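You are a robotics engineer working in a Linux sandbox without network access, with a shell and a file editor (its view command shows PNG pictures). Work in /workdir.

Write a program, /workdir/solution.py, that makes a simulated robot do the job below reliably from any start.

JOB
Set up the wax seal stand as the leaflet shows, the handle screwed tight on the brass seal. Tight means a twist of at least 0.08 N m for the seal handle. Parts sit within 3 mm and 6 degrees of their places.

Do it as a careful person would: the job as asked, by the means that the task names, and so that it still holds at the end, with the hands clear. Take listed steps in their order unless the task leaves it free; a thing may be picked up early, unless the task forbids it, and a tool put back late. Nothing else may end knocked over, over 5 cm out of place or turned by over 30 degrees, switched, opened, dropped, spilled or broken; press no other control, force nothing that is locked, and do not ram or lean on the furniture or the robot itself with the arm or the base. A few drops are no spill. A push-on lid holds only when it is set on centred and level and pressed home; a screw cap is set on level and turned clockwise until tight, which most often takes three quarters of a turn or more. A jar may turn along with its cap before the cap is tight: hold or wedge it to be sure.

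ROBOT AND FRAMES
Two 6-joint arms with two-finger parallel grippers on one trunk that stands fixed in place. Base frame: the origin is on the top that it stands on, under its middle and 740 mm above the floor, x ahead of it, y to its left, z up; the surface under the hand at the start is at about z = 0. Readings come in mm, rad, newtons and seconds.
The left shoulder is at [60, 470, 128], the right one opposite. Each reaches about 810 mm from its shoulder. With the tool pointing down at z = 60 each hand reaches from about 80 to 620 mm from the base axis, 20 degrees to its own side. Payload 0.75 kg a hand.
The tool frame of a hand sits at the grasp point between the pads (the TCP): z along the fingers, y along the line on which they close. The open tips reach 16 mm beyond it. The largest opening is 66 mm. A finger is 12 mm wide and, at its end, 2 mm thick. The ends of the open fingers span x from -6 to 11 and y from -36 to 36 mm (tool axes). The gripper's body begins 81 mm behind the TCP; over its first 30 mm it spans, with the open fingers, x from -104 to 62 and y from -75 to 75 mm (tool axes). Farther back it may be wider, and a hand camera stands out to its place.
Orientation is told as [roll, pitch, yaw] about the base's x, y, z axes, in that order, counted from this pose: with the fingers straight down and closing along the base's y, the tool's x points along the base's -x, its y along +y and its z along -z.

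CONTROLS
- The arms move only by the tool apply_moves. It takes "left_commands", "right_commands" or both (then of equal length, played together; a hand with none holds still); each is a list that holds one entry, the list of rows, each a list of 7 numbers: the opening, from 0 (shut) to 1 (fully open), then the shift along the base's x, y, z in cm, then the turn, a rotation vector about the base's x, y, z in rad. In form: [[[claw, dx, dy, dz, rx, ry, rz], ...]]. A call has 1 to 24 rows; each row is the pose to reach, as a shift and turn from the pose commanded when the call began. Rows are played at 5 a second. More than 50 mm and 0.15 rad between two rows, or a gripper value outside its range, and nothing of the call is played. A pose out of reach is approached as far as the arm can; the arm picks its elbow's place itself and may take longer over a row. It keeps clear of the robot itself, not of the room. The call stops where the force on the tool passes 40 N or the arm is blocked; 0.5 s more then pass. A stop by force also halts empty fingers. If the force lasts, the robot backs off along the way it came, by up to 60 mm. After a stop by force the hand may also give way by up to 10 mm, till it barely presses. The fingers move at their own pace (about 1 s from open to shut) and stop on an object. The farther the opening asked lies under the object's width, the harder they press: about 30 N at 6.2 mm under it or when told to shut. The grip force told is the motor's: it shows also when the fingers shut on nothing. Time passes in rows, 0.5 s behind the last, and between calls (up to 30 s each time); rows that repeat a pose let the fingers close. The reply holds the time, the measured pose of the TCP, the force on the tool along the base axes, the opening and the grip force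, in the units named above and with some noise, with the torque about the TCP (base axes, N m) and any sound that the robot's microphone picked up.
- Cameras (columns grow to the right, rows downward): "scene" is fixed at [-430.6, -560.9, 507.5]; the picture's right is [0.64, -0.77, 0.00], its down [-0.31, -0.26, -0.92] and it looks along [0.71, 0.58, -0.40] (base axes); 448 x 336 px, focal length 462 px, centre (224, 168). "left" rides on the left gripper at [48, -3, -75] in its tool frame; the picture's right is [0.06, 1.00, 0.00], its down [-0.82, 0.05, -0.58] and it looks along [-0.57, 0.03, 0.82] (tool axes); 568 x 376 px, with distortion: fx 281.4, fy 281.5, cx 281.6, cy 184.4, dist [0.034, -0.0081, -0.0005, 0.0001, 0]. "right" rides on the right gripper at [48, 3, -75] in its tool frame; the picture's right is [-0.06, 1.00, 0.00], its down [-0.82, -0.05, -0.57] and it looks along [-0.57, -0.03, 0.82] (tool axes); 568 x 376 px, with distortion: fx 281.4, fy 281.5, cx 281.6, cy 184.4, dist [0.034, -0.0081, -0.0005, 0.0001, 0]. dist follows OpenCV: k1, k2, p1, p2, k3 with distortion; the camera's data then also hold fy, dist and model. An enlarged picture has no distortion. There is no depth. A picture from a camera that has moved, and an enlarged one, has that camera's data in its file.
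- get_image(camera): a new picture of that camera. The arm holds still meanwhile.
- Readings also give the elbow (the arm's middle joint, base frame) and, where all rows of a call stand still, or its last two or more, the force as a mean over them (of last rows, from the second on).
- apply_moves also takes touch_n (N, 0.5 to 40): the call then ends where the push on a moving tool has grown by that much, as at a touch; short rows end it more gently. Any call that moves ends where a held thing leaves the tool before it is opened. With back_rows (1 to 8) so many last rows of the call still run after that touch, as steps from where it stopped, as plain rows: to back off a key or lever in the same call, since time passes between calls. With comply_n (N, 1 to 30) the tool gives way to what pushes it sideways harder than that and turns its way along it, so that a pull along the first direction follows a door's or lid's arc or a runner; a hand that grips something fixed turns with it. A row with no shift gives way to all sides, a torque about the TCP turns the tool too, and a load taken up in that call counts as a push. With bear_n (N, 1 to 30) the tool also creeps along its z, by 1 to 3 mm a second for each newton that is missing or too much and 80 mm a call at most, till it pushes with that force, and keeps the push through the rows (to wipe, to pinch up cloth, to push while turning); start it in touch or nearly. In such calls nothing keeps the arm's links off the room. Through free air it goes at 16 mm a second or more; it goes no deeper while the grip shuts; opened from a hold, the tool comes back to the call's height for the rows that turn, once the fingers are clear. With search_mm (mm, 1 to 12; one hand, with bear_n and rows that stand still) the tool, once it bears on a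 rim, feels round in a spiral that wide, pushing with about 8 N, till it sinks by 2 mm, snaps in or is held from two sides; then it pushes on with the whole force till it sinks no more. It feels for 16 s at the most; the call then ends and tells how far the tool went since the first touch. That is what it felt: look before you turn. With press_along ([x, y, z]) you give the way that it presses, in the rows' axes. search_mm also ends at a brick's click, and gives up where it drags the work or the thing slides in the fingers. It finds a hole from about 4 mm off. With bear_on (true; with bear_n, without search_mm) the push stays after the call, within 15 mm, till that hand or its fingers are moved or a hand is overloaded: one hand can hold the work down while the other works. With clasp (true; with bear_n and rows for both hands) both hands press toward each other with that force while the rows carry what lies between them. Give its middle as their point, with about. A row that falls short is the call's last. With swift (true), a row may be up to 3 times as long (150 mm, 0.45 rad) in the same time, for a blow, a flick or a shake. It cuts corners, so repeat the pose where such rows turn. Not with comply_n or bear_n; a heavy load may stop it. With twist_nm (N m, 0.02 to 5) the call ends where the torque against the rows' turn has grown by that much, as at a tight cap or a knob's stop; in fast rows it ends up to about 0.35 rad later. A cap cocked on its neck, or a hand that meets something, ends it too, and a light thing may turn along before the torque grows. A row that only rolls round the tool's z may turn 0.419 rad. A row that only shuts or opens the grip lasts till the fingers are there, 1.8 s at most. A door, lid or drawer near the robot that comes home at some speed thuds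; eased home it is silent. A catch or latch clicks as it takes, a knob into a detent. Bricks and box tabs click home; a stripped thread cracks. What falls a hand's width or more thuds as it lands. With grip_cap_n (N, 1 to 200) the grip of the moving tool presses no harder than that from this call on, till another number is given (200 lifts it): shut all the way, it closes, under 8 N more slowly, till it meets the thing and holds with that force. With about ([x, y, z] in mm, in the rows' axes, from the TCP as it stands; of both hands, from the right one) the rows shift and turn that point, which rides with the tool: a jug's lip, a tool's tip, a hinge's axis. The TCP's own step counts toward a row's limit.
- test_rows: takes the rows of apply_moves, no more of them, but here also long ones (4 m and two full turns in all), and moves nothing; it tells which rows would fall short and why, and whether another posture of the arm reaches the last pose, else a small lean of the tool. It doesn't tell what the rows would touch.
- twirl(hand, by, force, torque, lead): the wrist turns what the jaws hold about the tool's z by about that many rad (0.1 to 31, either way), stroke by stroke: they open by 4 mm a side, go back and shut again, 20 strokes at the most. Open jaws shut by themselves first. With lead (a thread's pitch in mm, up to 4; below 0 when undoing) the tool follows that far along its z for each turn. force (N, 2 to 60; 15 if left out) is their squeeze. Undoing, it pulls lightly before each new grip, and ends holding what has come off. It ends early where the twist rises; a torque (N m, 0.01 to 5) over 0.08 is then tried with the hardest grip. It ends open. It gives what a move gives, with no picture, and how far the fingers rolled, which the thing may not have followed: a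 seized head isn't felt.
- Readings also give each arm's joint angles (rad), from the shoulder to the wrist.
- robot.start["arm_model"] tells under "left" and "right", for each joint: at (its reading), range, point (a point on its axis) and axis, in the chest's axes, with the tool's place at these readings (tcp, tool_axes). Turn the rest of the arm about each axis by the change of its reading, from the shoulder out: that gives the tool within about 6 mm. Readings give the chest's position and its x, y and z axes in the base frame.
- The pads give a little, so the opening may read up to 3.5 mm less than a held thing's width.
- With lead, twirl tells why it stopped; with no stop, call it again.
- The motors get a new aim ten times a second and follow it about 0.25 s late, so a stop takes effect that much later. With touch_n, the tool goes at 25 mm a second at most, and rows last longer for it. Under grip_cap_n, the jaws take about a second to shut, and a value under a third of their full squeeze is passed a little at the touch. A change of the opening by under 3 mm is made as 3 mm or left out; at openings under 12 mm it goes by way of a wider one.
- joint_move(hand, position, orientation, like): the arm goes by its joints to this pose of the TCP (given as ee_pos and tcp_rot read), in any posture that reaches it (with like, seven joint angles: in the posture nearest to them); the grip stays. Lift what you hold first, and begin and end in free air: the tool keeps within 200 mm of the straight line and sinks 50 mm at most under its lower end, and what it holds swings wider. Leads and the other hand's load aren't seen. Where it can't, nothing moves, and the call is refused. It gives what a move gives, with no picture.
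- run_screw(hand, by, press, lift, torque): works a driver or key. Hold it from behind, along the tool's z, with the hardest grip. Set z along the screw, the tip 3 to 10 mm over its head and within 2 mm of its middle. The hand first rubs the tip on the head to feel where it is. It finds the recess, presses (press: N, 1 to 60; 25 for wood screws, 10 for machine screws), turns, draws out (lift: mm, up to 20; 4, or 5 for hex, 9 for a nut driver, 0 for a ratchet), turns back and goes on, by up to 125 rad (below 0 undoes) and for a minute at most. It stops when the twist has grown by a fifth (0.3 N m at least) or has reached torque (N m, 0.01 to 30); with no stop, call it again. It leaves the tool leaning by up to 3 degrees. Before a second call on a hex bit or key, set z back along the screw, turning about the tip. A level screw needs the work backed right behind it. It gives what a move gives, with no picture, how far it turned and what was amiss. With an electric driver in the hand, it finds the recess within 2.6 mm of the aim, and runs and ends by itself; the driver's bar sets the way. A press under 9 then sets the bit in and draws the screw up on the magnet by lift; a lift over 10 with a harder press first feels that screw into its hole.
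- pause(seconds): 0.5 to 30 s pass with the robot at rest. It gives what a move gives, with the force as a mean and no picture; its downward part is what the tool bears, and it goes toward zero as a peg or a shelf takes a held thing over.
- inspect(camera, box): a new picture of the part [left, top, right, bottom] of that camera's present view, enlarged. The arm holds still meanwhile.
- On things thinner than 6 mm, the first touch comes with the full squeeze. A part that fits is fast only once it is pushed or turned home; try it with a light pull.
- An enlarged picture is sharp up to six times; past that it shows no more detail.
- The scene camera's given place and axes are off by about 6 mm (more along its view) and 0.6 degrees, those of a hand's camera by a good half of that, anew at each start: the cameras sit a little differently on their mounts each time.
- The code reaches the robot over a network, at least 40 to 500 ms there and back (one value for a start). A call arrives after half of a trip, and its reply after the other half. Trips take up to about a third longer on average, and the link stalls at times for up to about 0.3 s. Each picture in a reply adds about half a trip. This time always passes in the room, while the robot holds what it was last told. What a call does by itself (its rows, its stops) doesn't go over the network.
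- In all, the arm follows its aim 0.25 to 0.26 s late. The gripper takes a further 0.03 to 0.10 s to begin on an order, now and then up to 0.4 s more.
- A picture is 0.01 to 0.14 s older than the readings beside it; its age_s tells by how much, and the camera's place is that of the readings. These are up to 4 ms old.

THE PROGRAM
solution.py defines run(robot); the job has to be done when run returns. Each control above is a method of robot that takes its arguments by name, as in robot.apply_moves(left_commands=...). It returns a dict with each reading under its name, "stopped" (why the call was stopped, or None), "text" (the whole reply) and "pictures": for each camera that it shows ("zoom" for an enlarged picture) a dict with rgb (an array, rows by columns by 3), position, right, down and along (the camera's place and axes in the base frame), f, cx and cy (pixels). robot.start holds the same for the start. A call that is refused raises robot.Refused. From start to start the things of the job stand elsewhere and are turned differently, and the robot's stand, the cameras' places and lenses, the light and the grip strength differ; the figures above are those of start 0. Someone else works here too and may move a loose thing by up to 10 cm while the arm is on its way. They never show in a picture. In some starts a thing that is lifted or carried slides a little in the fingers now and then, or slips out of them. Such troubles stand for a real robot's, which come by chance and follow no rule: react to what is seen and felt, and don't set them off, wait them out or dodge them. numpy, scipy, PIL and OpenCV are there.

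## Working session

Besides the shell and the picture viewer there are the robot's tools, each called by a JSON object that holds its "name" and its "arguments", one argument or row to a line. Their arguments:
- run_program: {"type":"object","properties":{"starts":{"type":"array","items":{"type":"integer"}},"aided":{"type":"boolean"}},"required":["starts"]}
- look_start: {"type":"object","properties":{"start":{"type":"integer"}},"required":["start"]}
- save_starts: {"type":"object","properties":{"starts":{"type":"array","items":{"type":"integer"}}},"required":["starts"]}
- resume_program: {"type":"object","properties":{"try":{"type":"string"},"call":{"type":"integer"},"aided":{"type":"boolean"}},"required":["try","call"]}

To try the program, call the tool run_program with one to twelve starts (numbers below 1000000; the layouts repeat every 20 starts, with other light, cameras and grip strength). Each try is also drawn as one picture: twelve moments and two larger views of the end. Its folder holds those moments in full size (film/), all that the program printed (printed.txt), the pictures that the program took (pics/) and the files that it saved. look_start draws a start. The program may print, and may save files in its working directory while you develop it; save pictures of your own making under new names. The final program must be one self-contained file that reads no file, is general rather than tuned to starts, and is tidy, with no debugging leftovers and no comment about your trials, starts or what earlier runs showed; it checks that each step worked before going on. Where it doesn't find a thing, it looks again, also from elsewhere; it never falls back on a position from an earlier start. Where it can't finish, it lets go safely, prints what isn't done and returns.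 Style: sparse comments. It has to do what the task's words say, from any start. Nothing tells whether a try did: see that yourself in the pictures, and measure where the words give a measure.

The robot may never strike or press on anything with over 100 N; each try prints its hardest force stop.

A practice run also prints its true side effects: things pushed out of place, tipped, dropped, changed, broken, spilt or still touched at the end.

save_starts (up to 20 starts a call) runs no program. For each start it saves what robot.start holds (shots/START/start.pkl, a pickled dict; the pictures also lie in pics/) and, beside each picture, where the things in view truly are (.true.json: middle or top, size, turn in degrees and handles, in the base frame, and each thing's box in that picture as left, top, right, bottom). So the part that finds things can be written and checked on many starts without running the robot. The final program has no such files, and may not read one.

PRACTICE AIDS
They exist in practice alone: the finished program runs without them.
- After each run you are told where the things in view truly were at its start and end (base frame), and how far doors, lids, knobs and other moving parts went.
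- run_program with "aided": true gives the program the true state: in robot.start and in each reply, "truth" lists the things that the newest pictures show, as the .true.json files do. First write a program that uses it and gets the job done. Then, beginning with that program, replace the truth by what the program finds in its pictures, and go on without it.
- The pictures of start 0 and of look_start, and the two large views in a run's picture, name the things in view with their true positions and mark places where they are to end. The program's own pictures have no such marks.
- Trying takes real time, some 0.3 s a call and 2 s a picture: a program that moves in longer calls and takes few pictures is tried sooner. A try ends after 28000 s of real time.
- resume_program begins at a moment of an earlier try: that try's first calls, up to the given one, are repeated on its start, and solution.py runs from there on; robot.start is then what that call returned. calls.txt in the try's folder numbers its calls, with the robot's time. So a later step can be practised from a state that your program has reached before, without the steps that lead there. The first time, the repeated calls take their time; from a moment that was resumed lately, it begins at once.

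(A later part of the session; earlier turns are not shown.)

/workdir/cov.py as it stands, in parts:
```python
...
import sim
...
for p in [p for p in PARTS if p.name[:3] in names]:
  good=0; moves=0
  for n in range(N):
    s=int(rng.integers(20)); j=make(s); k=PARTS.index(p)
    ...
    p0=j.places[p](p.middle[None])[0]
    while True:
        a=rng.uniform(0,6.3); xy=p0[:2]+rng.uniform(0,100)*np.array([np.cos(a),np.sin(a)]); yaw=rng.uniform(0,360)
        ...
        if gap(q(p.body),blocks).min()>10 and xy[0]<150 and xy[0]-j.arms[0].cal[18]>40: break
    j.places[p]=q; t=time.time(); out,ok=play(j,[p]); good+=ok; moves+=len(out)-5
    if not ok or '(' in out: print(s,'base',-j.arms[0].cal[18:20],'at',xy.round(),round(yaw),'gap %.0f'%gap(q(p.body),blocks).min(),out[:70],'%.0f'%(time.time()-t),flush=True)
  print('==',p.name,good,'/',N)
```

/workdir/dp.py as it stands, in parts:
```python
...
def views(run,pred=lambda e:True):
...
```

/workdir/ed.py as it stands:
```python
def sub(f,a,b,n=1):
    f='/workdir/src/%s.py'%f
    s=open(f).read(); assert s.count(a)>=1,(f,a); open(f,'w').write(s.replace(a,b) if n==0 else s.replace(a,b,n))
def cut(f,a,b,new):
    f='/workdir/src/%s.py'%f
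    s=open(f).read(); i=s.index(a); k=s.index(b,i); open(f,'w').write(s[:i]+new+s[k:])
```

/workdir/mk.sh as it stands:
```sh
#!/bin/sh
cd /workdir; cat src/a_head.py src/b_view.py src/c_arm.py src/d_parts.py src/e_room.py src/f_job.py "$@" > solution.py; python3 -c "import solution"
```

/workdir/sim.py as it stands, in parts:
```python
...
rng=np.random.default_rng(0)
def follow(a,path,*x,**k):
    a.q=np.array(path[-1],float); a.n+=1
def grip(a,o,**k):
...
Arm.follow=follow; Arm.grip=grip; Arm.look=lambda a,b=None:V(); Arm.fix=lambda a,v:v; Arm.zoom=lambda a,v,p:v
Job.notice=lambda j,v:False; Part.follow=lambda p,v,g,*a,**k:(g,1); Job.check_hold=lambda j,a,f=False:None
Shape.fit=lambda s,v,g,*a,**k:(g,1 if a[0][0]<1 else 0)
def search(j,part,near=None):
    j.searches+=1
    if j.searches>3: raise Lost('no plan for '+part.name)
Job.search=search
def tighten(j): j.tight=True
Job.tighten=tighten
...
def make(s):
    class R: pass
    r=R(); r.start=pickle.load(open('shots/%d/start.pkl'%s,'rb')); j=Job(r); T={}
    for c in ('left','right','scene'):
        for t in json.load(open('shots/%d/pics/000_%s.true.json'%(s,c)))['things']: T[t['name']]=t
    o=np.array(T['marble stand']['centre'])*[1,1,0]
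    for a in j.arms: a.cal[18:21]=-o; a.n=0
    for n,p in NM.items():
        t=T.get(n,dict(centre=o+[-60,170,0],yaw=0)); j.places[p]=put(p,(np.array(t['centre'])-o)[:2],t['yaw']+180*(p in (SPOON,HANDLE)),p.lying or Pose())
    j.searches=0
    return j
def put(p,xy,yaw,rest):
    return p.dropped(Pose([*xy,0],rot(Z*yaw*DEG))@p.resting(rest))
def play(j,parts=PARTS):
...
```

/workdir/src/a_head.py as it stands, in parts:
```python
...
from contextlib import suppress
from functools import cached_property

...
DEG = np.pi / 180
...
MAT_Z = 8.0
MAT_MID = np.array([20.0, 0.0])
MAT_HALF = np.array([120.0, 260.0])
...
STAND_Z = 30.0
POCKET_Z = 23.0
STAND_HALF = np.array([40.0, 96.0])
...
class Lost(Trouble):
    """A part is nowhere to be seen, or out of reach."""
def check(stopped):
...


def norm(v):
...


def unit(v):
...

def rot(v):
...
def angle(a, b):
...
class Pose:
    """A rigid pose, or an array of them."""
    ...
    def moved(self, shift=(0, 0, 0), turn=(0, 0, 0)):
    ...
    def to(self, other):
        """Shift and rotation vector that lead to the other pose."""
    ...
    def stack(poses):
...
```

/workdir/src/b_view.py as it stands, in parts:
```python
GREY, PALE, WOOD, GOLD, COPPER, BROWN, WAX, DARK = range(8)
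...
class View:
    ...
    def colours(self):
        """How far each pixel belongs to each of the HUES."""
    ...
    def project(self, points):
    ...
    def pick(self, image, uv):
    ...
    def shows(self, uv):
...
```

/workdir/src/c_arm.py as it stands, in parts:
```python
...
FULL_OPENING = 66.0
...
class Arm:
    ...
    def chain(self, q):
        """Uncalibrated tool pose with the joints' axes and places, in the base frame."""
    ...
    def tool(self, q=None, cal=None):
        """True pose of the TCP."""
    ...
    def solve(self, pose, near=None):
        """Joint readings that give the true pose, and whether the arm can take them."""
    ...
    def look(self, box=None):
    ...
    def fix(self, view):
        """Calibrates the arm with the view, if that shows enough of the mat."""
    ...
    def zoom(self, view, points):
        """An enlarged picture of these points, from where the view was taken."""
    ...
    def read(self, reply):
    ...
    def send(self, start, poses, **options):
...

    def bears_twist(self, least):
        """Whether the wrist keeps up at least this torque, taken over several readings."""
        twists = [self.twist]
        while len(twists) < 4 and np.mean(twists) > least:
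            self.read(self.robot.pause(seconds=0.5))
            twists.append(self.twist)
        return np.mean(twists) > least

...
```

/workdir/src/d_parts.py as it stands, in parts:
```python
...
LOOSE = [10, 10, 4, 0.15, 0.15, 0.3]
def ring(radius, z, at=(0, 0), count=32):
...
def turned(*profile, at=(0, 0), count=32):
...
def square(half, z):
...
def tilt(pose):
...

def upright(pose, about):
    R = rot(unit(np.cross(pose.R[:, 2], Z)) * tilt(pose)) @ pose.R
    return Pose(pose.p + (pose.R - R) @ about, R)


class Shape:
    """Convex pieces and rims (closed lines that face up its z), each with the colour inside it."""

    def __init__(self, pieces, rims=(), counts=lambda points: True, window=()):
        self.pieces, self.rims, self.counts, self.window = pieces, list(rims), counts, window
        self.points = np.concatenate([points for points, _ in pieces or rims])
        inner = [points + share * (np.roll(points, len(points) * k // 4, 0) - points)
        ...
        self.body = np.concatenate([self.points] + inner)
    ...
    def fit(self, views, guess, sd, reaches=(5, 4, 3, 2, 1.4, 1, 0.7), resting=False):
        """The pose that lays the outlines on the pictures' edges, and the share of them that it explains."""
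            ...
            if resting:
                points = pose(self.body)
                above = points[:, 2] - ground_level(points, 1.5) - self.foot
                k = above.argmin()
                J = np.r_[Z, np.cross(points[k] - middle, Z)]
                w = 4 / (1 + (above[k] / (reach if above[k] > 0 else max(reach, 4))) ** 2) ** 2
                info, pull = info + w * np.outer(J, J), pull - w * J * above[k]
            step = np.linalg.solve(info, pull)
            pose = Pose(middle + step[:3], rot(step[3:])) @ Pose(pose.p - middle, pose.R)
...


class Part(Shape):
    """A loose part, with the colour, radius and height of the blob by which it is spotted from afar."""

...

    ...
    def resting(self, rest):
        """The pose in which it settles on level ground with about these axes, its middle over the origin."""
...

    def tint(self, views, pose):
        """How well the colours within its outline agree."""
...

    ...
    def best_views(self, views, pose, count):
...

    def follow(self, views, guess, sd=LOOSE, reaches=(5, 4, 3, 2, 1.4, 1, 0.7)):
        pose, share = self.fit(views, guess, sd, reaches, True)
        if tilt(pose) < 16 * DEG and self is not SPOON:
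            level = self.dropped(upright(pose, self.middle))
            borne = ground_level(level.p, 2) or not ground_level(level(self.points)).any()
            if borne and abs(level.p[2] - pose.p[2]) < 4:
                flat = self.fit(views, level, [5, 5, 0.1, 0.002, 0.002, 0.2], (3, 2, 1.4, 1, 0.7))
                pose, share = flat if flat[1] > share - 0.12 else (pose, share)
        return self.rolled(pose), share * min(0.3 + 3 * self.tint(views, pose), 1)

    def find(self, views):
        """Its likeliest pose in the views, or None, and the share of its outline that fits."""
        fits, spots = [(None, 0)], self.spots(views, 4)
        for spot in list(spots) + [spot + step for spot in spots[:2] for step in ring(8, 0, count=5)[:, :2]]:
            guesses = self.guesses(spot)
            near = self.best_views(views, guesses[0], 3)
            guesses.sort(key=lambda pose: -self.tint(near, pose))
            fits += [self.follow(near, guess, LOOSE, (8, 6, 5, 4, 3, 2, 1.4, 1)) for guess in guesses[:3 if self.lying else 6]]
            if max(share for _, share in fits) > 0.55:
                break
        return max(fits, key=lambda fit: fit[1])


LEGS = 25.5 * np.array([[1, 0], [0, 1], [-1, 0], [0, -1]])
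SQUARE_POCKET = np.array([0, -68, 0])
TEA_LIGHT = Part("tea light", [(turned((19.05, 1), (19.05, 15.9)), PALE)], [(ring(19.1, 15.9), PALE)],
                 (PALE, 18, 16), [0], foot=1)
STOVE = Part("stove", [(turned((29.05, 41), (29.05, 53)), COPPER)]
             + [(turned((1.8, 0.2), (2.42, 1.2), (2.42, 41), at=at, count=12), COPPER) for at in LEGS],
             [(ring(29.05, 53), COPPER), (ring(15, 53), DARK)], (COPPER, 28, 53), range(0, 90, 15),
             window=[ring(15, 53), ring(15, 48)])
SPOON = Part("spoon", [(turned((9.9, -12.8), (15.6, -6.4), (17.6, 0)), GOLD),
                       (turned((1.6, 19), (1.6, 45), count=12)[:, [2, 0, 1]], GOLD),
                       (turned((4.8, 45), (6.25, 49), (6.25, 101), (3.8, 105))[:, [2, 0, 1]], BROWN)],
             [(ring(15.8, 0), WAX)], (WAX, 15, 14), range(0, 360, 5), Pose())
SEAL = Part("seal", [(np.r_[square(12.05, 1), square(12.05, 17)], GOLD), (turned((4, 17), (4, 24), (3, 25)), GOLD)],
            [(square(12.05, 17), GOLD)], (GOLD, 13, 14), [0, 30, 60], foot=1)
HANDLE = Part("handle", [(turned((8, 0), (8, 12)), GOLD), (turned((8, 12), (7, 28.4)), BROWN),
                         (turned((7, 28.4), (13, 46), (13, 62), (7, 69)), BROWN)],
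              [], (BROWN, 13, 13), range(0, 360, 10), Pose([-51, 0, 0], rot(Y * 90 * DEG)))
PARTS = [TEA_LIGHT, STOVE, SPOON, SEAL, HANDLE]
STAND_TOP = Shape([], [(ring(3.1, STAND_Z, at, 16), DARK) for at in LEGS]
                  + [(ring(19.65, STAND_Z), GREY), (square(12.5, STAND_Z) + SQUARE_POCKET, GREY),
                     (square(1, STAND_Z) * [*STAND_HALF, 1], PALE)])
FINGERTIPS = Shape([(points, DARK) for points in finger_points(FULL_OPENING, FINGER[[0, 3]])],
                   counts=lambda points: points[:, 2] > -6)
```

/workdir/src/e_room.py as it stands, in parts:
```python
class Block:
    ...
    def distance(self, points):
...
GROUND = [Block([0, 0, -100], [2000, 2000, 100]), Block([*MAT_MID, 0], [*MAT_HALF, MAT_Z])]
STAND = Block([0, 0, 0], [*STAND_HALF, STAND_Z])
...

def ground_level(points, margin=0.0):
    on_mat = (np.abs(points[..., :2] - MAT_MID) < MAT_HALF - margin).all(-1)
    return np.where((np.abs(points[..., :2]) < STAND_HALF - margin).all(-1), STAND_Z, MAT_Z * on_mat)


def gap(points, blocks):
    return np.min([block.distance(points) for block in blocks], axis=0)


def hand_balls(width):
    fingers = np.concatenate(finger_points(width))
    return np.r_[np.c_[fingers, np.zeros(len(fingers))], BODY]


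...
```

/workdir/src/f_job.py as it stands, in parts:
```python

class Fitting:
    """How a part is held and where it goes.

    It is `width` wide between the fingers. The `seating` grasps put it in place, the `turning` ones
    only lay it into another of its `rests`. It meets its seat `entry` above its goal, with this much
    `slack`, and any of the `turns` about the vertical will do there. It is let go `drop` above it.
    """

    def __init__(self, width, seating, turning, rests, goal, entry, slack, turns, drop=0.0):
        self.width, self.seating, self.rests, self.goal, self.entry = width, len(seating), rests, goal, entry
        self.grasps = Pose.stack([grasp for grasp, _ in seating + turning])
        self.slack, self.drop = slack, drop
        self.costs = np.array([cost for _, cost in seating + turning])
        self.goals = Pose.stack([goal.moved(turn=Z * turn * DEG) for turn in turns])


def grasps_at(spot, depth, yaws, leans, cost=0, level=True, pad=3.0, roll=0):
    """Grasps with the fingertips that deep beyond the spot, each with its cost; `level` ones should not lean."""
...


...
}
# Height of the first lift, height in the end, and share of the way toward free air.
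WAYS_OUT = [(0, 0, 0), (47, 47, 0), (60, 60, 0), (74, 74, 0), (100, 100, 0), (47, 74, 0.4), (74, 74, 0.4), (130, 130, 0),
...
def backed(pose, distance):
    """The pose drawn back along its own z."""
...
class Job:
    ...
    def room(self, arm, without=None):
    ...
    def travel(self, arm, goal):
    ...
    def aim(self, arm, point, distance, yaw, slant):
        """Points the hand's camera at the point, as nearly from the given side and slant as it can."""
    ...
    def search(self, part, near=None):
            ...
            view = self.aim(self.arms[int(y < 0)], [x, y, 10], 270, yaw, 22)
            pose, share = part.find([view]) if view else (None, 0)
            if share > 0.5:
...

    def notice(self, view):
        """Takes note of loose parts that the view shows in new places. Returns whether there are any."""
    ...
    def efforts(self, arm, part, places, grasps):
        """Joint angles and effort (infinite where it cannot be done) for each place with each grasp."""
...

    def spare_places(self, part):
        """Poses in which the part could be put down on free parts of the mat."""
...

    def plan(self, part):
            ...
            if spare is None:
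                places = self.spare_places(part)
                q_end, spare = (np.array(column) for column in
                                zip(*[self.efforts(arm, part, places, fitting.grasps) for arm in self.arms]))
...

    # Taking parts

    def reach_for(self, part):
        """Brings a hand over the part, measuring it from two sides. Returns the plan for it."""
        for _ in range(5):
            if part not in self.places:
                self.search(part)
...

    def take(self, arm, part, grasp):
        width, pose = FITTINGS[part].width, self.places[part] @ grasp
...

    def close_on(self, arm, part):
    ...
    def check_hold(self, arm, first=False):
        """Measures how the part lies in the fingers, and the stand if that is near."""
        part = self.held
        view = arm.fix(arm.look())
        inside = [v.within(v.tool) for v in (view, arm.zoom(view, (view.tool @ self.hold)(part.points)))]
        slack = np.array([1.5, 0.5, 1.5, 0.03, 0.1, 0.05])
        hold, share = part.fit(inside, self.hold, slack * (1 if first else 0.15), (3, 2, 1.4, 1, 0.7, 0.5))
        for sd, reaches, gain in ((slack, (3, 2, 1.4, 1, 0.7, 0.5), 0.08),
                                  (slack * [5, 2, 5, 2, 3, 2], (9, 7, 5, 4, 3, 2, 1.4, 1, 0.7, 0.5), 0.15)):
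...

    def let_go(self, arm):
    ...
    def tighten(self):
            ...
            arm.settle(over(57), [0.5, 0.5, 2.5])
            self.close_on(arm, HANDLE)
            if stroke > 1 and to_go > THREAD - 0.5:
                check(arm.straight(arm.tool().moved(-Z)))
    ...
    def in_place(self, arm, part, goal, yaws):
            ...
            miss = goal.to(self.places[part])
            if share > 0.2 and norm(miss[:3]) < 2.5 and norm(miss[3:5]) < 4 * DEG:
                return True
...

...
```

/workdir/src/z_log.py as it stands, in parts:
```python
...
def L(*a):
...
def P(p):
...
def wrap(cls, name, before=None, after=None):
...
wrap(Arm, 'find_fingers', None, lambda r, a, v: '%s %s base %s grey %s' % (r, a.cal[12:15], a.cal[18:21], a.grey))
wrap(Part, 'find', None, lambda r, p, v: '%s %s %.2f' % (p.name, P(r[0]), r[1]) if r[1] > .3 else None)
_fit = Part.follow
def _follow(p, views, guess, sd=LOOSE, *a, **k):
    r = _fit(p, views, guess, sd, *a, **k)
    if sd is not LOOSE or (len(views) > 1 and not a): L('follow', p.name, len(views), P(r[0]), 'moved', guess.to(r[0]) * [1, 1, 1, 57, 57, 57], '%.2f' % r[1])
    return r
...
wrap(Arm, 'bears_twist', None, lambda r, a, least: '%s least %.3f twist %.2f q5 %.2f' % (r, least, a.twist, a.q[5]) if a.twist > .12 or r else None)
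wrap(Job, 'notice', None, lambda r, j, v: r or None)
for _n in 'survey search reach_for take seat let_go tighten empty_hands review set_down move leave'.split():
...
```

```bash
cd /workdir; cat > e1.py <<'E'
from ed import *
cut('d_parts','def upright(','class Shape','')
cut('d_parts','class Part(Shape):','    def tint(','''class Rest:
    """A way in which a part can lie, pitched by so many degrees with a point of its axis over the origin.

    It is spotted from afar by its `blob`: colour, radius and height. The ends of a `long` one
    may lie at different heights.
    """

    def __init__(self, pitch, blob, yaws, over=0, long=False, roll=0):
        self.pose = Pose(R=rot(Y * pitch * DEG) @ rot(Z * roll * DEG)) @ Pose(-Z * over)
        self.blob, self.yaws, self.long = blob, yaws, long


class Part(Shape):
    """A loose part. It looks the same after a turn of `repeat` degrees about its axis."""

    def __init__(self, name, pieces, rims, repeat, rests, foot=0.0, window=()):
        super().__init__(pieces, rims, lambda points: STAND.distance(points) > 0.3, window)
        self.name, self.repeat, self.rests, self.foot = name, repeat * DEG, rests, foot

    def lowest(self, poses):
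        """Height of the lowest point over the ground."""
        points = poses(self.body)
        return (points[..., 2] - ground_level(points, 1.5)).min(-1) - self.foot * (poses.R[..., 2, 2] > 0.7)

    def dropped(self, poses):
        return poses.moved(np.multiply.outer(-self.lowest(poses), Z))

    def laid(self, rest, spot, yaw):
        """The pose in which it settles at this spot."""
        pitches = np.arange(-12, 21, 2) if rest.long else np.zeros(1)
        poses = Pose([*spot, 0], rot(Z * yaw * DEG)) @ Pose(np.outer(0 * pitches, Z), rot(np.outer(pitches * DEG, Y)))
        poses = self.dropped(poses @ rest.pose)
        return poses[poses(self.middle[None])[:, 0, 2].argmin()]

    def rolled(self, pose):
        """The same pose of a part that does not stand level, with its x axis pointing downmost."""
        if abs(pose.R[2, 2]) > 0.99 or self is SPOON:
            return pose
        roll = np.arctan2(-pose.R[2, 1], -pose.R[2, 0])
        return pose @ Pose(R=rot(Z * self.repeat * np.round(roll / self.repeat)))

    def guesses(self, rest, spot):
        """Poses in which it could lie with its blob over this spot."""
        poses = [self.laid(rest, spot, yaw) for yaw in rest.yaws]
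        for middle, half in ((MAT_MID, MAT_HALF), (0, STAND_HALF)):
            beyond = np.abs(spot - middle) - half
            k = beyond.argmax()
            if abs(beyond[k] - 3) < 12 and not rest.long:
                tip = np.cross(Z, np.eye(3)[k] * np.sign(spot - middle)[k]) * 20 * DEG
                poses += [self.dropped(pose.moved(turn=tip)) for pose in poses]
        return poses

    def spots(self, rest, views, count):
        """Places where the views show a blob of its colour and size."""
        colour, radius, height = rest.blob
        cells = np.moveaxis(np.mgrid[-250:201:2.5, -440:441:2.5], 0, -1)
        points = np.concatenate([cells, ground_level(cells)[..., None] + height], -1)
        sums, weights = np.zeros((2,) + cells.shape[:2])
        for view in views:
            uv, ray = view.project(points), points - view.cam.p
            w = view.shows(uv) * (ray[..., 2] / norm(ray)) ** 4 * (300 / np.maximum(norm(ray), 200)) ** 2
            sums, weights = sums + w * view.pick(view.colours[..., colour], uv), weights + w
        seen = sums / (weights + 0.05) * (np.abs(cells) > STAND_HALF).any(-1) ** (colour == PALE)
        r = norm(np.moveaxis(np.mgrid[-16:17, -16:17], 0, -1)) * 2.5
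        inside, around = r <= radius, (r > radius + 3) & (r < radius + 11)
        score = cv2.filter2D(seen, -1, inside / inside.sum() - 1.5 * around / around.sum())
        peaks = (score >= cv2.dilate(score, np.ones((9, 9)))) & (score > 0.1)
        return cells[peaks][np.argsort(-score[peaks])[:count]]

''')
cut('d_parts','    def follow(','LEGS = ','''    def follow(self, views, guess, sd=LOOSE, reaches=(5, 4, 3, 2, 1.4, 1, 0.7)):
        """Its pose near the guess, level if it seems to lie so, and how well that fits."""
        pose, share = self.fit(views, guess, sd, reaches, True)
        pose = self.rolled(pose)
        for rest in self.rests:
            up = pose.R @ rest.pose.R[2]
            if not rest.long and angle(up, Z) < 16 * DEG:
                middle, turn = pose(self.middle[None])[0], unit(np.cross(up, Z)) * angle(up, Z)
                level = self.dropped(Pose(middle, rot(turn)) @ pose.moved(-middle))
                borne = ground_level(middle, 2) >= ground_level(level(self.points), 1.5).max()
                if borne and abs(level.p[2] - pose.p[2]) < 4:
                    flat = self.fit(views, level, [5, 5, 0.1, 0.002, 0.002, 0.2], (3, 2, 1.4, 1, 0.7))
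                    pose, share = flat if flat[1] > share - 0.12 else (pose, share)
                break
        return pose, share * min(0.3 + 3 * self.tint(views, pose), 1)

    def find_at(self, views, rest, spot):
        guesses = self.guesses(rest, spot)
        near = self.best_views(views, guesses[0], 3)
        guesses.sort(key=lambda pose: -self.tint(near, pose))
        fits = [self.follow(near, guess, LOOSE, (8, 6, 5, 4, 3, 2, 1.4, 1)) for guess in guesses[:3 if rest.long else 6]]
        return max(fits, key=lambda fit: fit[1])

    def find(self, views, toppled=False):
        """Its likeliest pose in the views, or None, and the share of its outline that fits."""
        fits = [(None, 0)]
        for rest in self.rests if toppled else self.rests[:1]:
            spots = self.spots(rest, views, 4)
            for spot in list(spots) + [spot + step for spot in spots[:2] for step in ring(8, 0, count=5)[:, :2]]:
                fits.append(self.find_at(views, rest, spot))
                if fits[-1][1] > 0.55:
                    break
        return max(fits, key=lambda fit: fit[1])


''')
cut('d_parts','TEA_LIGHT = Part','PARTS = ','''TEA_LIGHT = Part(
    "tea light", [(turned((19.05, 1), (19.05, 15.9)), PALE)], [(ring(19.1, 15.9), PALE)], 1,
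    [Rest(0, (PALE, 18, 16), [0]), Rest(180, (PALE, 18, 16), [0]), Rest(90, (PALE, 13, 25), range(0, 360, 15), 8)], 1)
STOVE = Part(
    "stove", [(turned((29.05, 41), (29.05, 53)), COPPER)]
    + [(turned((1.8, 0.2), (2.42, 1.2), (2.42, 41), at=at, count=12), COPPER) for at in LEGS],
    [(ring(29.05, 53), COPPER), (ring(15, 53), DARK)], 90,
    [Rest(0, (COPPER, 28, 53), range(0, 90, 15)), Rest(180, (COPPER, 28, 12), range(0, 90, 15)),
     Rest(78, (COPPER, 18, 32), range(0, 360, 10), 45, True, 45)], window=[ring(15, 53), ring(15, 48)])
SPOON = Part(
    "spoon", [(turned((9.9, -12.8), (15.6, -6.4), (17.6, 0)), GOLD),
              (turned((1.6, 19), (1.6, 45), count=12)[:, [2, 0, 1]], GOLD),
              (turned((4.8, 45), (6.25, 49), (6.25, 101), (3.8, 105))[:, [2, 0, 1]], BROWN)],
    [(ring(15.8, 0), WAX)], 360,
    [Rest(0, (WAX, 15, 14), range(0, 360, 5), 0, True), Rest(180, (GOLD, 16, 8), range(0, 360, 5), 0, True)])
SEAL = Part(
    "seal", [(np.r_[square(12.05, 1), square(12.05, 17)], GOLD), (turned((4, 17), (4, 24), (3, 25)), GOLD)],
    [(square(12.05, 17), GOLD)], 90,
    [Rest(0, (GOLD, 13, 14), [0, 30, 60]), Rest(90, (GOLD, 13, 16), range(0, 360, 20), 10)], 1)
HANDLE = Part(
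    "handle", [(turned((8, 0), (8, 12)), GOLD), (turned((8, 12), (7, 28.4)), BROWN),
               (turned((7, 28.4), (13, 46), (13, 62), (7, 69)), BROWN)], [], 1,
    [Rest(90, (BROWN, 13, 13), range(0, 360, 10), 51, True), Rest(0, (BROWN, 13, 55), [0])])
''')
sub('d_parts','''                points = pose(self.body)
                above = points[:, 2] - ground_level(points, 1.5) - self.foot
                k = above.argmin()
                J = np.r_[Z, np.cross(points[k] - middle, Z)]
                w = 4 / (1 + (above[k] / (reach if above[k] > 0 else max(reach, 4))) ** 2) ** 2
                info, pull = info + w * np.outer(J, J), pull - w * J * above[k]
''','''                points = pose(self.body)
                lowest, above = points[(points[:, 2] - ground_level(points, 1.5)).argmin()], self.lowest(pose)
                J = np.r_[Z, np.cross(lowest - middle, Z)]
                w = 4 / (1 + (above / (reach if above > 0 else max(reach, 4))) ** 2) ** 2
                info, pull = info + w * np.outer(J, J), pull - w * J * above
''')
cut('e_room','def ground_level','def hand_balls','''def ground_level(points, margin=0.0):
    """Height of table, mat, stand or pocket under the points; the margin shrinks what is raised."""
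    xy = points[..., :2]
    on_mat, on_stand = (np.abs(xy - MAT_MID) < MAT_HALF - margin).all(-1), (np.abs(xy) < STAND_HALF - margin).all(-1)
    in_pocket = (norm(xy) < 19.65 + margin) | (np.abs(xy - SQUARE_POCKET[:2]) < 12.5 + margin).all(-1)
    return np.select([in_pocket, on_stand, on_mat], [POCKET_Z, STAND_Z, MAT_Z], 0.0)


def gap(points, blocks):
    return reduce(np.minimum, (block.distance(points) for block in blocks))


''')
sub('a_head','import cached_property','import cached_property, reduce')
E
python3 e1.py; cat > t1.py <<'E'
from dp import *
import time
ims=[]
def test(run,part,calls):
    vs=views(run,lambda e:e['call'] in calls); t=time.time(); out=''
    for rest in part.rests:
        keep=part.rests; part.rests=[rest]+[r for r in keep if r is not rest]; pose,sh=part.find(vs); part.rests=keep
        out+=' | %s %.2f'%(pose and '%s tilt %.0f'%(pose(part.middle[None])[0].round(),np.degrees(tilt(pose))),sh)
    print(part.name,[(v.call,int(v.f)) for v in vs],out,'%.1fs'%(time.time()-t))
al=[(v.call,v.e['side'][0],int(v.f)) for v in views('026_start55',lambda e:185<e['call']<250)]; print(al)
for c in ([194],[199],[199,200],[227],[231],[236],[407,408],[171,172]): 
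    try: test('026_start55',SEAL,c)
    except Exception as e: print(c,e)
for c in ([127],[133],[135],[137],[130]): test('025_start0',SPOON,c)
E
python3 t1.py
```

```text
[(188, 'l', 281), (189, 'l', 600), (194, 'r', 281), (196, 'r', 281), (199, 'r', 281), (200, 'r', 1083), (209, 'r', 281), (210, 'r', 858), (213, 'r', 281), (214, 'r', 886), (217, 'r', 281), (218, 'r', 886), (222, 'r', 281), (223, 'r', 886), (228, 'r', 281), (229, 'r', 1054), (232, 'r', 281), (233, 'r', 1251), (236, 'r', 281), (237, 'r', 1161), (240, 'r', 281), (241, 'r', 1204), (246, 'r', 281), (249, 'r', 281)]
seal [(194, 281)]  | [  66. -275.   13.] tilt 0 0.66 | [  66. -274.   12.] tilt 90 0.66 0.4s
seal [(199, 281)]  | [  64. -278.   17.] tilt 14 0.57 | [  64. -279.   16.] tilt 71 0.51 1.7s
seal [(199, 281), (200, 1083)]  | [  67. -274.   18.] tilt 40 0.60 | [  64. -279.   19.] tilt 72 0.52 2.2s
seal []  | None 0.00 | None 0.00 0.0s
seal []  | None 0.00 | None 0.00 0.0s
seal [(236, 281)]  | [  1. -71.  43.] tilt 12 0.62 | [  1. -66.  36.] tilt 91 0.62 0.3s
seal [(407, 281), (408, 1251)]  | [  2. -68.  40.] tilt 2 0.51 | [ -8. -74.  44.] tilt 80 0.44 3.5s
seal [(171, 281), (172, 1068)]  | [  20. -275.   17.] tilt 28 0.80 | [  18. -273.   16.] tilt 90 0.50 2.1s
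spoon [(127, 281)]  | [ 66. 266.  11.] tilt 2 0.72 | [ 77. 261.  18.] tilt 172 0.37 2.1s
spoon [(133, 281)]  | None 0.00 | [138. 328.   9.] tilt 172 0.69 0.4s
spoon [(135, 281)]  | None 0.00 | [137. 328.   9.] tilt 172 0.78 0.4s
spoon [(137, 281)]  | None 0.00 | [138. 328.   8.] tilt 172 0.82 0.4s
spoon [(130, 281)]  | None 0.00 | [137. 327.   9.] tilt 175 0.65 0.4s
```

```bash
cd /workdir; cat > t1.py <<'E'
from dp import *
import time,re,glob
def rivals(pose):
    c=Z*9; return [pose@Pose(c,rot(t*90*DEG))@Pose(-c) for t in (0*X,X,-X,Y,-Y,2*X)]
cases=[]
for f in sorted(glob.glob('runs/026_*/log.txt')):
    run=f.split('/')[1]
    for l in open(f):
        m=re.match(r' *(\d+) +follow seal 3 \[(.*?)\] \[(.*?)\]',l)
        if m:
            c=int(m[1]); vs=views(run,lambda e:c-6<=e['call']<=c)[-3:]
            cases.append((run,c,vs,Pose(np.array(m[2].split(),float),rot(np.array(m[3].split(),float)*DEG))))
base=list(SEAL.rims)
for name,rims in (('plain',base),('stud',base+[(ring(3,25),GOLD),(ring(4,24),GOLD)])):
    SEAL.rims=rims; print(name)
    for run,c,vs,pose in cases:
        r=[SEAL.follow(vs,g,LOOSE,(8,6,5,4,3,2,1.4,1,.7)) for g in rivals(pose)]
        print(run[-2:],c,' '.join('%.2f/%d'%(s,np.degrees(tilt(p))) for p,s in r))
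E
python3 t1.py
```

```text
plain
42 160 0.77/0 0.44/73 0.53/107 0.43/79 0.57/119 0.79/179
46 207 0.86/0 0.46/116 0.38/64 0.38/90 0.50/91 0.81/178
49 202 0.50/0 0.27/73 0.34/95 0.29/90 0.24/89 0.51/175
50 202 0.86/0 0.53/73 0.61/106 0.50/65 0.61/115 0.90/179
51 160 0.87/0 0.53/72 0.62/111 0.65/64 0.72/116 0.92/175
51 184 0.88/0 0.62/64 0.70/115 0.66/110 0.46/74 0.92/175
52 426 0.86/0 0.49/80 0.37/90 0.32/90 0.42/86 0.80/179
53 198 0.87/25 0.46/108 0.61/87 0.41/72 0.54/93 0.89/154
54 169 0.85/0 0.42/85 0.48/93 0.40/80 0.53/118 0.80/179
55 172 0.86/27 0.67/120 0.59/59 0.43/101 0.36/63 0.84/151
55 200 0.48/21 0.32/90 0.51/68 0.37/84 0.46/114 0.54/152
55 250 0.42/10 0.73/122 0.54/89 0.40/83 0.44/87 0.37/171
55 299 0.68/0 0.65/90 0.65/103 0.51/110 0.50/69 0.72/179
55 368 0.51/10 0.54/90 0.59/104 0.45/109 0.45/70 0.53/175
56 168 0.85/0 0.44/61 0.54/98 0.52/93 0.46/86 0.84/179
58 235 0.83/0 0.32/90 0.41/89 0.49/82 0.38/90 0.80/179
stud
42 160 0.72/0 0.37/74 0.53/107 0.51/81 0.57/119 0.79/179
46 207 0.78/0 0.46/116 0.31/66 0.36/90 0.50/91 0.81/178
49 202 0.45/0 0.29/79 0.34/95 0.29/90 0.22/89 0.51/175
50 202 0.77/0 0.45/69 0.61/106 0.43/64 0.61/115 0.90/179
51 160 0.79/0 0.47/71 0.62/111 0.56/64 0.72/116 0.92/175
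51 184 0.80/0 0.52/64 0.70/115 0.66/110 0.43/73 0.92/175
52 426 0.77/0 0.51/80 0.37/90 0.32/90 0.37/85 0.80/179
53 198 0.79/25 0.39/109 0.61/87 0.38/79 0.54/93 0.89/154
54 169 0.78/0 0.38/85 0.48/93 0.39/80 0.53/118 0.80/179
55 172 0.76/27 0.67/120 0.50/59 0.43/101 0.31/63 0.84/151
55 200 0.41/22 0.28/90 0.51/68 0.31/81 0.46/114 0.54/152
55 250 0.39/9 0.71/122 0.54/89 0.38/114 0.44/87 0.37/171
55 299 0.48/10 0.58/90 0.65/103 0.49/110 0.51/91 0.72/179
55 368 0.41/14 0.53/90 0.59/104 0.43/109 0.40/69 0.53/175
56 168 0.77/0 0.36/62 0.54/98 0.52/93 0.43/86 0.84/179
58 235 0.75/0 0.30/90 0.41/89 0.48/81 0.38/90 0.80/179
```

```bash
cd /workdir; cat > t2.py <<'E'
exec(open('t1.py').read().split('base=list')[0])
def rawcrop(view,pose,img,size=125):
    uv=view.project(pose(SEAL.points)); c=(uv.min(0)+uv.max(0))/2; h=np.ptp(uv,axis=0).max()*.8+5; k=size/2/h
    return cv2.warpAffine(img,np.array([[k,0,size/2-k*c[0]],[0,k,size/2-k*c[1]]]),(size,size),flags=cv2.INTER_CUBIC)
rows=[]
for run,c,vs,pose in [cases[i] for i in (0,2,4,6,7,9,10,11,12,13,14,15)]:
    ims=[]
    for v in (vs[0],vs[2]):
        ims+=[rawcrop(v,pose,v.rgb[...,::-1].astype('u1')),rawcrop(v,pose,np.repeat((v.colours[...,GOLD]*255).astype('u1')[...,None],3,2))]
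    cv2.putText(ims[1],'%s %d'%(run[-2:],c),(2,12),0,.45,(255,0,255),1); rows.append(np.hstack(ims))
cv2.imwrite('v/a.png',np.vstack([np.hstack(rows[i:i+3]) for i in range(0,12,3)]))
E
python3 t2.py
```

```text
(no output)
```

View /workdir/v/a.png

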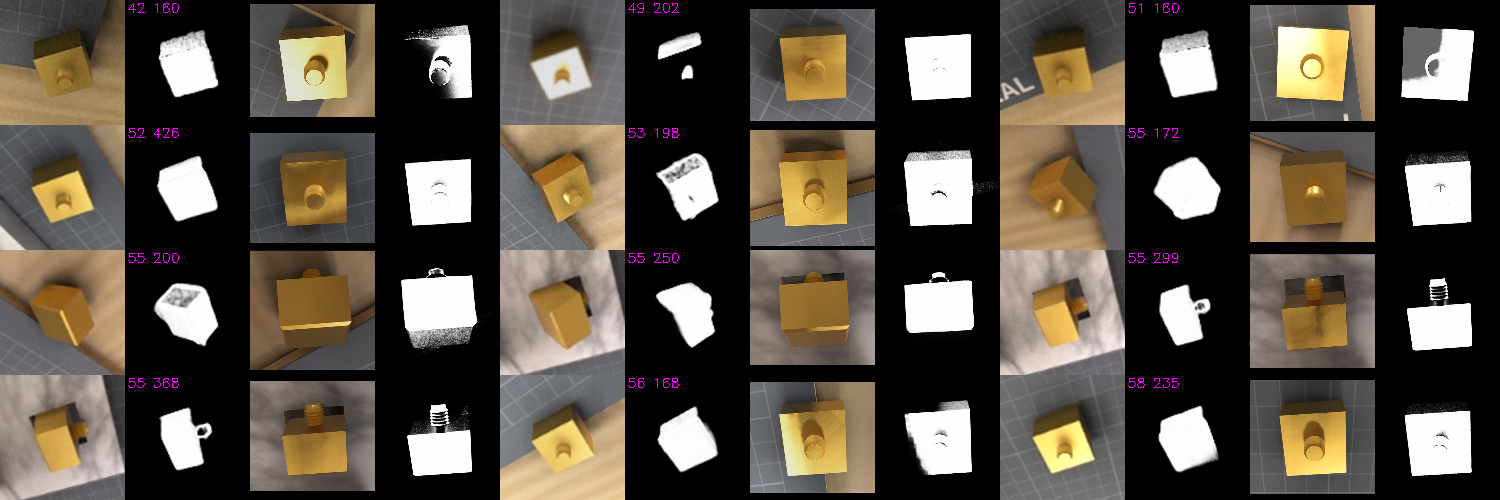

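```bash
cd /workdir; cat > t2.py <<'E'
exec(open('t1.py').read().split('base=list')[0])
STUD=Shape([(turned((4,17.5),(4,24),(3,25)),GOLD)],[(ring(3,25),GOLD)])
rng=np.random.default_rng(0)
for run,c,vs,pose in cases:
    st=STUD.fit(vs[2:],pose,[.5,.5,.5,.01,.01,.01],(1,.7,.5))[1]
    out=''
    if run[-2:] in('55','49','51'):
        mid=pose(np.array([[0,0,9.]]))[0]; r=[]
        for k in range(120):
            R=pose.R@rot(Z*rng.integers(4)*np.pi/2)@rot(Y*np.pi/2); R=rot(rng.normal(0,.3,3)*[1,1,.4])@R
            g=Pose(mid+rng.normal(0,2,3)+2*Z,R)@Pose(-9*Z); r.append(SEAL.fit(vs,g,[10,10,10,.3,.3,.3],(6,5,4,3,2,1.4,1,.7)))
        r.sort(key=lambda f:-f[1]); out=' '.join('%.2f/%d/z%.0f'%(s,np.degrees(tilt(p)),p(np.array([[0,0,9.]]))[0,2]) for p,s in r[:1]+r[3:4]+r[9:10]+r[19:20])
    print(run[-2:],c,'stud %.2f'%st,out)
E
python3 t2.py
```

```text
42 160 stud 0.62 
46 207 stud 0.47 
49 202 stud 0.37 0.47/117/z19 0.45/120/z13 0.44/117/z19 0.42/131/z17
50 202 stud 0.57 
51 160 stud 0.61 0.68/116/z17 0.68/116/z16 0.65/117/z17 0.64/112/z14
51 184 stud 0.56 0.66/110/z14 0.65/110/z14 0.64/116/z18 0.63/110/z14
52 426 stud 0.47 
53 198 stud 0.52 
54 169 stud 0.62 
55 172 stud 0.37 0.69/121/z8 0.69/121/z8 0.68/121/z8 0.58/59/z9
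55 200 stud 0.11 0.80/140/z14 0.71/39/z14 0.57/59/z10 0.49/116/z14
55 250 stud 0.15 0.72/122/z37 0.72/122/z37 0.58/86/z36 0.52/84/z35
55 299 stud 0.09 0.75/92/z35 0.75/92/z35 0.75/92/z35 0.69/109/z35
55 368 stud 0.07 0.64/93/z35 0.63/98/z35 0.62/93/z36 0.60/93/z36
56 168 stud 0.50 
58 235 stud 0.51 
```

```bash
cd /workdir; cat > e1.py <<'E'
from ed import *
sub('d_parts','''    """A loose part. It looks the same after a turn of `repeat` degrees about its axis."""

    def __init__(self, name, pieces, rims, repeat, rests, foot=0.0, window=()):''','''    """A loose part. It looks the same after a turn of `repeat` degrees about its axis; a `mark` tells its top."""

    def __init__(self, name, pieces, rims, repeat, rests, foot=0.0, window=(), mark=None):''')
sub('d_parts','''self.name, self.repeat, self.rests, self.foot = name, repeat * DEG, rests, foot''','''self.name, self.repeat, self.rests, self.foot, self.mark = name, repeat * DEG, rests, foot, mark''')
sub('d_parts','''        return pose, share * min(0.3 + 3 * self.tint(views, pose), 1)
''','''        return pose, share * min(0.3 + 3 * self.tint(views, pose), 1) * self.marked(views, pose)

    def marked(self, views, pose):
        """How far the enlarged views bear out that its top is where the pose has it."""
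        close = [view for view in views if view.f > 500 and angle(view.cam.p - pose.p, pose.R[:, 2]) < 65 * DEG]
        if self.mark is None or not close:
            return 1 if self.mark is None or tilt(pose) < 45 * DEG else 0.88
        return min(0.3 + 2.5 * self.mark.fit(close, pose, [0.5, 0.5, 0.5, 0.01, 0.01, 0.01], (1, 0.7, 0.5))[1], 1)

    def measure(self, views, guess):
        """Its pose in close views. Unless it clearly lies the usual way up, all others are tried."""
        fits = [self.follow(views, guess)]
        pose, share = fits[0]
        if share < 0.62 or angle(pose.R @ self.rests[0].pose.R[2], Z) > 35 * DEG:
            middle, dice = pose(self.middle[None])[0], np.random.default_rng(0)
            for rest in self.rests:
                for yaw in np.arange(0, 360, 12) * DEG:
                    R = rot(dice.normal(0, [0.2, 0.2, 0.01])) @ rot(Z * yaw) @ rest.pose.R
                    other = self.dropped(Pose(middle + dice.normal(0, 2, 3), R) @ Pose(-self.middle))
                    other, score = self.follow(views, other, [10, 10, 6, 0.3, 0.3, 0.3], (8, 6, 5, 4, 3, 2, 1.4, 1, 0.7))
                    fits.append((other, score - 0.04))
        return max(fits, key=lambda fit: fit[1])
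''')
sub('d_parts','''Rest(90, (GOLD, 13, 16), range(0, 360, 20), 10)], 1)''','''Rest(90, (GOLD, 13, 16), range(0, 360, 20), 10),
     Rest(139, (GOLD, 13, 16), range(0, 360, 20), 9)], 1,
    mark=Shape([(turned((4, 17.5), (4, 24), (3, 25)), GOLD)], [(ring(3, 25), GOLD)]))''')
cut('f_job','class Fitting:','def grasps_at','''class Fitting:
    """How a part is held and where it goes.

    It is `width` wide between the fingers. The `seating` grasps put it in place, the `turning` ones
    only lay it elsewhere or another way up. It meets its seat `entry` above its goal, with this much
    `slack`, and any of the `turns` about the vertical will do there. It is aimed `drop` above its goal.
    """

    def __init__(self, width, seating, turning, goal, entry, slack, turns, drop=0.0):
        self.width, self.entry, self.slack, self.drop = width, entry, slack, drop
        self.seating = len(seating)
        self.grasps = Pose.stack([grasp for grasp, _ in seating + turning])
        self.costs = np.array([cost for _, cost in seating + turning])
        self.goals = Pose.stack([goal.moved(turn=Z * turn * DEG) for turn in turns])


''')
cut('f_job','LEANS = ','# Height of the first','''def turning_grasps(spot, depth, yaws, leans, cost=0):
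    return grasps_at(spot, depth, yaws, [side * lean for lean in leans for side in (1, -1)], cost, False)


LEANS, AROUND, SQUARELY = range(-24, 25, 12), range(0, 360, 20), range(0, 360, 90)
SEAL_HOME = SQUARE_POCKET + Z * POCKET_Z
# The thread's length, the turn of one stroke, and the twist aimed at beyond the wrist's friction.
THREAD, STROKE, TIGHT = 5.0, 2.5, 0.15
FITTINGS = {
    TEA_LIGHT: Fitting(
        38, grasps_at(Z * 10, 4.8, AROUND, LEANS) + grasps_at(Z * 12, 4, AROUND, LEANS, 4),
        turning_grasps(Z * 8.5, 4.5, [0, 180], [36, 45, 54, 90, 126, 135, 144])
        + grasps_at(Z * 6, 4, range(0, 360, 45), [180], level=False),
        Pose(Z * POCKET_Z), 7, 0.55, range(0, 360, 40), 2.5),
    STOVE: Fitting(
        58, grasps_at(Z * 47, 17, SQUARELY, LEANS)
        + grasps_at(Z * 47, 17, [yaw for yaw in range(0, 360, 15) if yaw % 90], LEANS, 1),
        turning_grasps(Z * 47, 12, range(0, 360, 15), [42])
        + turning_grasps(Z * 45, 4.5, range(45, 360, 90), [80, 122, 134, 180]),
        Pose(Z * POCKET_Z), 7, 0.55, SQUARELY),
    SPOON: Fitting(
        12.5, [grasp for x, cost in ((56, 0), (50, 1), (63, 2), (94, 8))
               for grasp in grasps_at(X * x, 6, [180], range(-30, 31, 6), cost)],
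        [grasp for x in (56, 70, 82, 95) for roll in (0, -18, 18)
         for grasp in grasps_at(X * x, 6 - abs(roll) / 7, [0, 180], LEANS, x / 20, roll=roll)]
        + [grasp for x in (66, 80) for grasp in turning_grasps(X * x, 4, [0, 180], [122, 130, 138, 160, 180])],
        Pose([0, 0, 82.3], rot(Z * 90 * DEG)), 11, 0.7, [0]),
    SEAL: Fitting(
        24, grasps_at(Z * 10, 5.3, SQUARELY, LEANS) + grasps_at(Z * 12, 4, SQUARELY, LEANS, 6),
        turning_grasps(Z * 9, 5, SQUARELY, [35, 45, 55, 90, 115, 135]),
        Pose(SEAL_HOME), 7, 0.5, SQUARELY, 3),
    HANDLE: Fitting(
        26, grasps_at(Z * 54, 14, range(0, 360, 30), [0], pad=0),
        grasps_at(Z * 54, 10, [0, 180], [-108, -96, -84, -72, -66, -60, -54, -48, -42, 50, 72, 90, 108], level=False)
        + grasps_at(Z * 54, 6, [-20, 20, 160, 200], [-108, -90, -72, -54, 72, 90, 108], 2, level=False),
        Pose(SEAL_HOME + Z * (17 + THREAD)), 3, 0.6, range(0, 360, 30)),
}
# An overturned spoon is stood on its bowl like this, and falls the right way up.
STEEP = Rest(-64, None, [])
''')
cut('f_job','    def spare_places(','    # Taking parts','''    def spare_places(self, part, rests):
        """Poses in which the part could be put down on free parts of the mat."""
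        lying = [part.laid(rest, [0, -180], 0) for rest in rests]
        lying = [pose.moved(-pose(part.middle[None])[0] * [1, 1, 0]) for pose in lying]
        poses = Pose.stack([Pose([*spot, 0], rot(Z * yaw * DEG)) @ pose
                            for spot in SPARE_SPOTS for yaw in range(0, 360, 30) for pose in lying])
        points = poses(part.points[::3])
        blocks = [block for block in self.room(self.arms[0], part) if block not in GROUND]
        return poses[(gap(points, blocks).min(-1) > 20) & (ground_level(points, 5) > 0).all(-1)]

    def plan(self, part, toward=None):
        """The part's next move on the easiest way to its seat, or toward a rest; None if there is none."""
        def either_arm(places, grasps):
            return (np.array(column) for column in zip(*[self.efforts(arm, part, places, grasps) for arm in self.arms]))

        fitting = FITTINGS[part]
        q_start, start = either_arm(Pose.stack([self.places[part]]), fitting.grasps)
        start += 5 * self.failures[part]
        if part is SPOON and tilt(self.places[part]) > 90 * DEG:
            toward = STEEP
        if toward:
            places = self.spare_places(part, [toward])
            q_end, end = either_arm(places, fitting.grasps)
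        else:
            places = self.stand @ fitting.goals
            q_end, end = either_arm(places.moved(Z * fitting.drop), fitting.grasps[:fitting.seating])
        best, spare = (np.inf, None), None
        for moves in range(1, 5):
            count = end.shape[2]
            swing = np.abs(q_end - q_start[:, :, :count]).sum(-1)
            total = start[..., :count] + fitting.costs[:count] + end + 0.3 * swing
            side, place, grasp = np.unravel_index(total.argmin(), total.shape)
            if total.min() < best[0]:
                best = total.min(), (self.arms[side], fitting.grasps[grasp], places[place], moves == 1 and not toward)
                self.choice = part, (side, 0, grasp)
            if best[0] < 16 * moves or not np.isfinite(start).any():
                break
            if spare is None:
                places = self.spare_places(part, part.rests)
                q_end, spare = either_arm(places, fitting.grasps)
            onward = (spare[..., :count] + fitting.costs[:count] + end.min(1, keepdims=True)).min((0, 2))
            end = spare + onward[:, None] + 6
        return best[1]

''')
cut('f_job','''        for _ in range(5):
            if part not in self.places''','    def take(','''        for _ in range(7):
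            if part not in self.places:
                self.search(part)
            plan = self.plan(part)
            arm = plan[0] if plan else self.arms[int(self.places[part].p[1] < 0)]
            if arm.opening < FULL_OPENING:
                check(arm.grip(FULL_OPENING))
            pose = self.places[part]
            middle, sight = pose(part.middle[None])[0], (pose @ plan[1]).R @ -X if plan else X
            yaw = np.arctan2(sight[1], sight[0]) / DEG
            aside = self.aim(arm, middle, 190, yaw + 70, 30)
            if aside and self.notice(aside):
                continue
            if plan:
                self.travel(arm, arm.solve(backed(pose @ plan[1], 45))[0])
            near = arm.fix(arm.look()) if plan else self.aim(arm, middle, 150, yaw - 20, 20)
            if near and self.notice(near):
                continue
            share = 0
            if near:
                views = [near, arm.zoom(near, pose(part.points))] + [aside] * bool(aside and near.fixed)
                self.places[part], share = part.measure(views, pose)
            if share < 0.35:
                self.search(part, pose.p)
            elif plan and norm(pose.to(self.places[part])[3:]) < 12 * DEG and norm(pose.p - self.places[part].p) < 8:
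                return plan
        raise Lost("no way was found to take the %s" % part.name)

''')
sub('f_job','''        part = self.held
        self.let_go(arm)
        self.places[part] = place
''','''        part = self.held
        self.let_go(arm)
        self.places[part] = place
        if part is SPOON and abs(place.R[2, 0]) > 0.5:
            self.search(part, place.p)
''')
sub('f_job','pose, share = part.find([view]) if view','pose, share = part.find([view], True) if view')
sub('f_job','places = self.spare_places(part)\n','places = self.spare_places(part, part.rests)\n')
sub('f_job','''            if share > 0.2 and norm(miss[:3]) < 2.5''','''            if share * part.marked(views, goal) > 0.33 and norm(miss[:3]) < 2.5''')
sub('c_arm','    def bears_twist(','''    def bear_down(self):
        """Lets the joints tend downward, short of moving, so that a shaken hand does not creep up."""
        step = self.solve(self.tool().moved(-Z), self.q)[0] - self.q
        lag = 0.7 * self.play * np.clip(3 * step / np.abs(step).max(), -1, 1)
        lag[5] = self.lag[5]
        poses = self.chain(self.q + np.array([self.lag, lag]))[0]
        self.lag = lag
        return self.send(poses[0], [poses[1]] * 2)

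    def bears_twist(''')
sub('f_job','''            self.close_on(arm, HANDLE)
''','''            check(arm.bear_down())
            self.close_on(arm, HANDLE)
''')
sub('z_log',"wrap(Job, 'notice'","""wrap(Arm, 'roll', None, lambda r, a, t, *x, **k: 'z %.1f twist %.2f q5 %.2f' % (a.tool().p[2], a.twist, a.q[5]))
wrap(Arm, 'bear_down', None, lambda r, a: '%s F %s' % (a.tool().p, a.force))
wrap(Part, 'measure', None, lambda r, p, v, g: '%s %s tilt %.0f %.2f' % (p.name, P(r[0]), np.degrees(tilt(r[0])), r[1]))
wrap(Job, 'notice'""")
sub('z_log',"""    if sd is not LOOSE or (len(views) > 1 and not a): L(""","""    if len(views) > 1 and not a and sd is LOOSE: L(""")
sub('z_log',"lambda r, p, v: '%s %s %.2f' % (p.name, P(r[0]), r[1])","lambda r, p, v, *a: '%s %s %.2f' % (p.name, P(r[0]), r[1])")
E
python3 e1.py; ./mk.sh src/z_log.py
python3 - <<'E'
s=open('/workdir/sim.py').read()
s=s.replace("p.lying or Pose()","p.rests[0]").replace("return p.dropped(Pose([*xy,0],rot(Z*yaw*DEG))@p.resting(rest))","q=p.laid(rest,xy,yaw); return p.laid(rest,2*np.array(xy)-q(p.middle[None])[0,:2],yaw)")
s=s.replace("Part.follow=","Part.measure=Part.follow=").replace("    j.searches+=1\n","    if part is SPOON and part in j.places and abs(j.places[part].R[2,0])>.5:\n        x=j.places[part].R[:,0]; j.places[part]=part.laid(part.rests[0],near[:2],np.degrees(np.arctan2(x[1],x[0]))); return\n    j.searches+=1\n")
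s=s.replace("def tighten","Part.marked=lambda p,v,q:1\ndef tighten")
open('/workdir/sim.py','w').write(s)
s=open('/workdir/cov.py').read()
s=s.replace("p.lying or Pose()","rest").replace("  good=0; moves=0\n","  good=0; moves=0; T=time.time(); seq=[]\n").replace("    while True:","    rest=p.rests[0] if len(sys.argv)<5 else p.rests[1+n%(len(p.rests)-1)]\n    while True:").replace("moves+=len(out)-5","seq.append(out[5:10])").replace("good,'/',N","good,'/',N,' '.join(seq),'%.0f s'%((time.time()-T)/N)").replace("round(yaw),","round(yaw),'tilt %.0f'%(tilt(q)/DEG),")
open('/workdir/cov.py','w').write(s)
E
export OMP_NUM_THREADS=1; (timeout 550 python3 cov.py 1 10 tea,sto t > v/s1.txt 2>&1 & timeout 550 python3 cov.py 2 10 spo,sea,han t > v/s2.txt 2>&1; wait); cat v/s1.txt v/s2.txt
```

```text
== tea light 10 / 10 llL lL lllL lL llL lL lR lL lllL lL 23 s
Traceback (most recent call last):
  File "/workdir/cov.py", line 8, in <module>
    for x in PARTS[:k]: j.places[x]=FITTINGS[x].goal; j.seated[x]=j.places[x]
                                    ^^^^^^^^^^^^^^^^
AttributeError: 'Fitting' object has no attribute 'goal'. Did you mean: 'goals'?
Traceback (most recent call last):
  File "/workdir/cov.py", line 8, in <module>
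    for x in PARTS[:k]: j.places[x]=FITTINGS[x].goal; j.seated[x]=j.places[x]
                                    ^^^^^^^^^^^^^^^^
AttributeError: 'Fitting' object has no attribute 'goal'. Did you mean: 'goals'?
```

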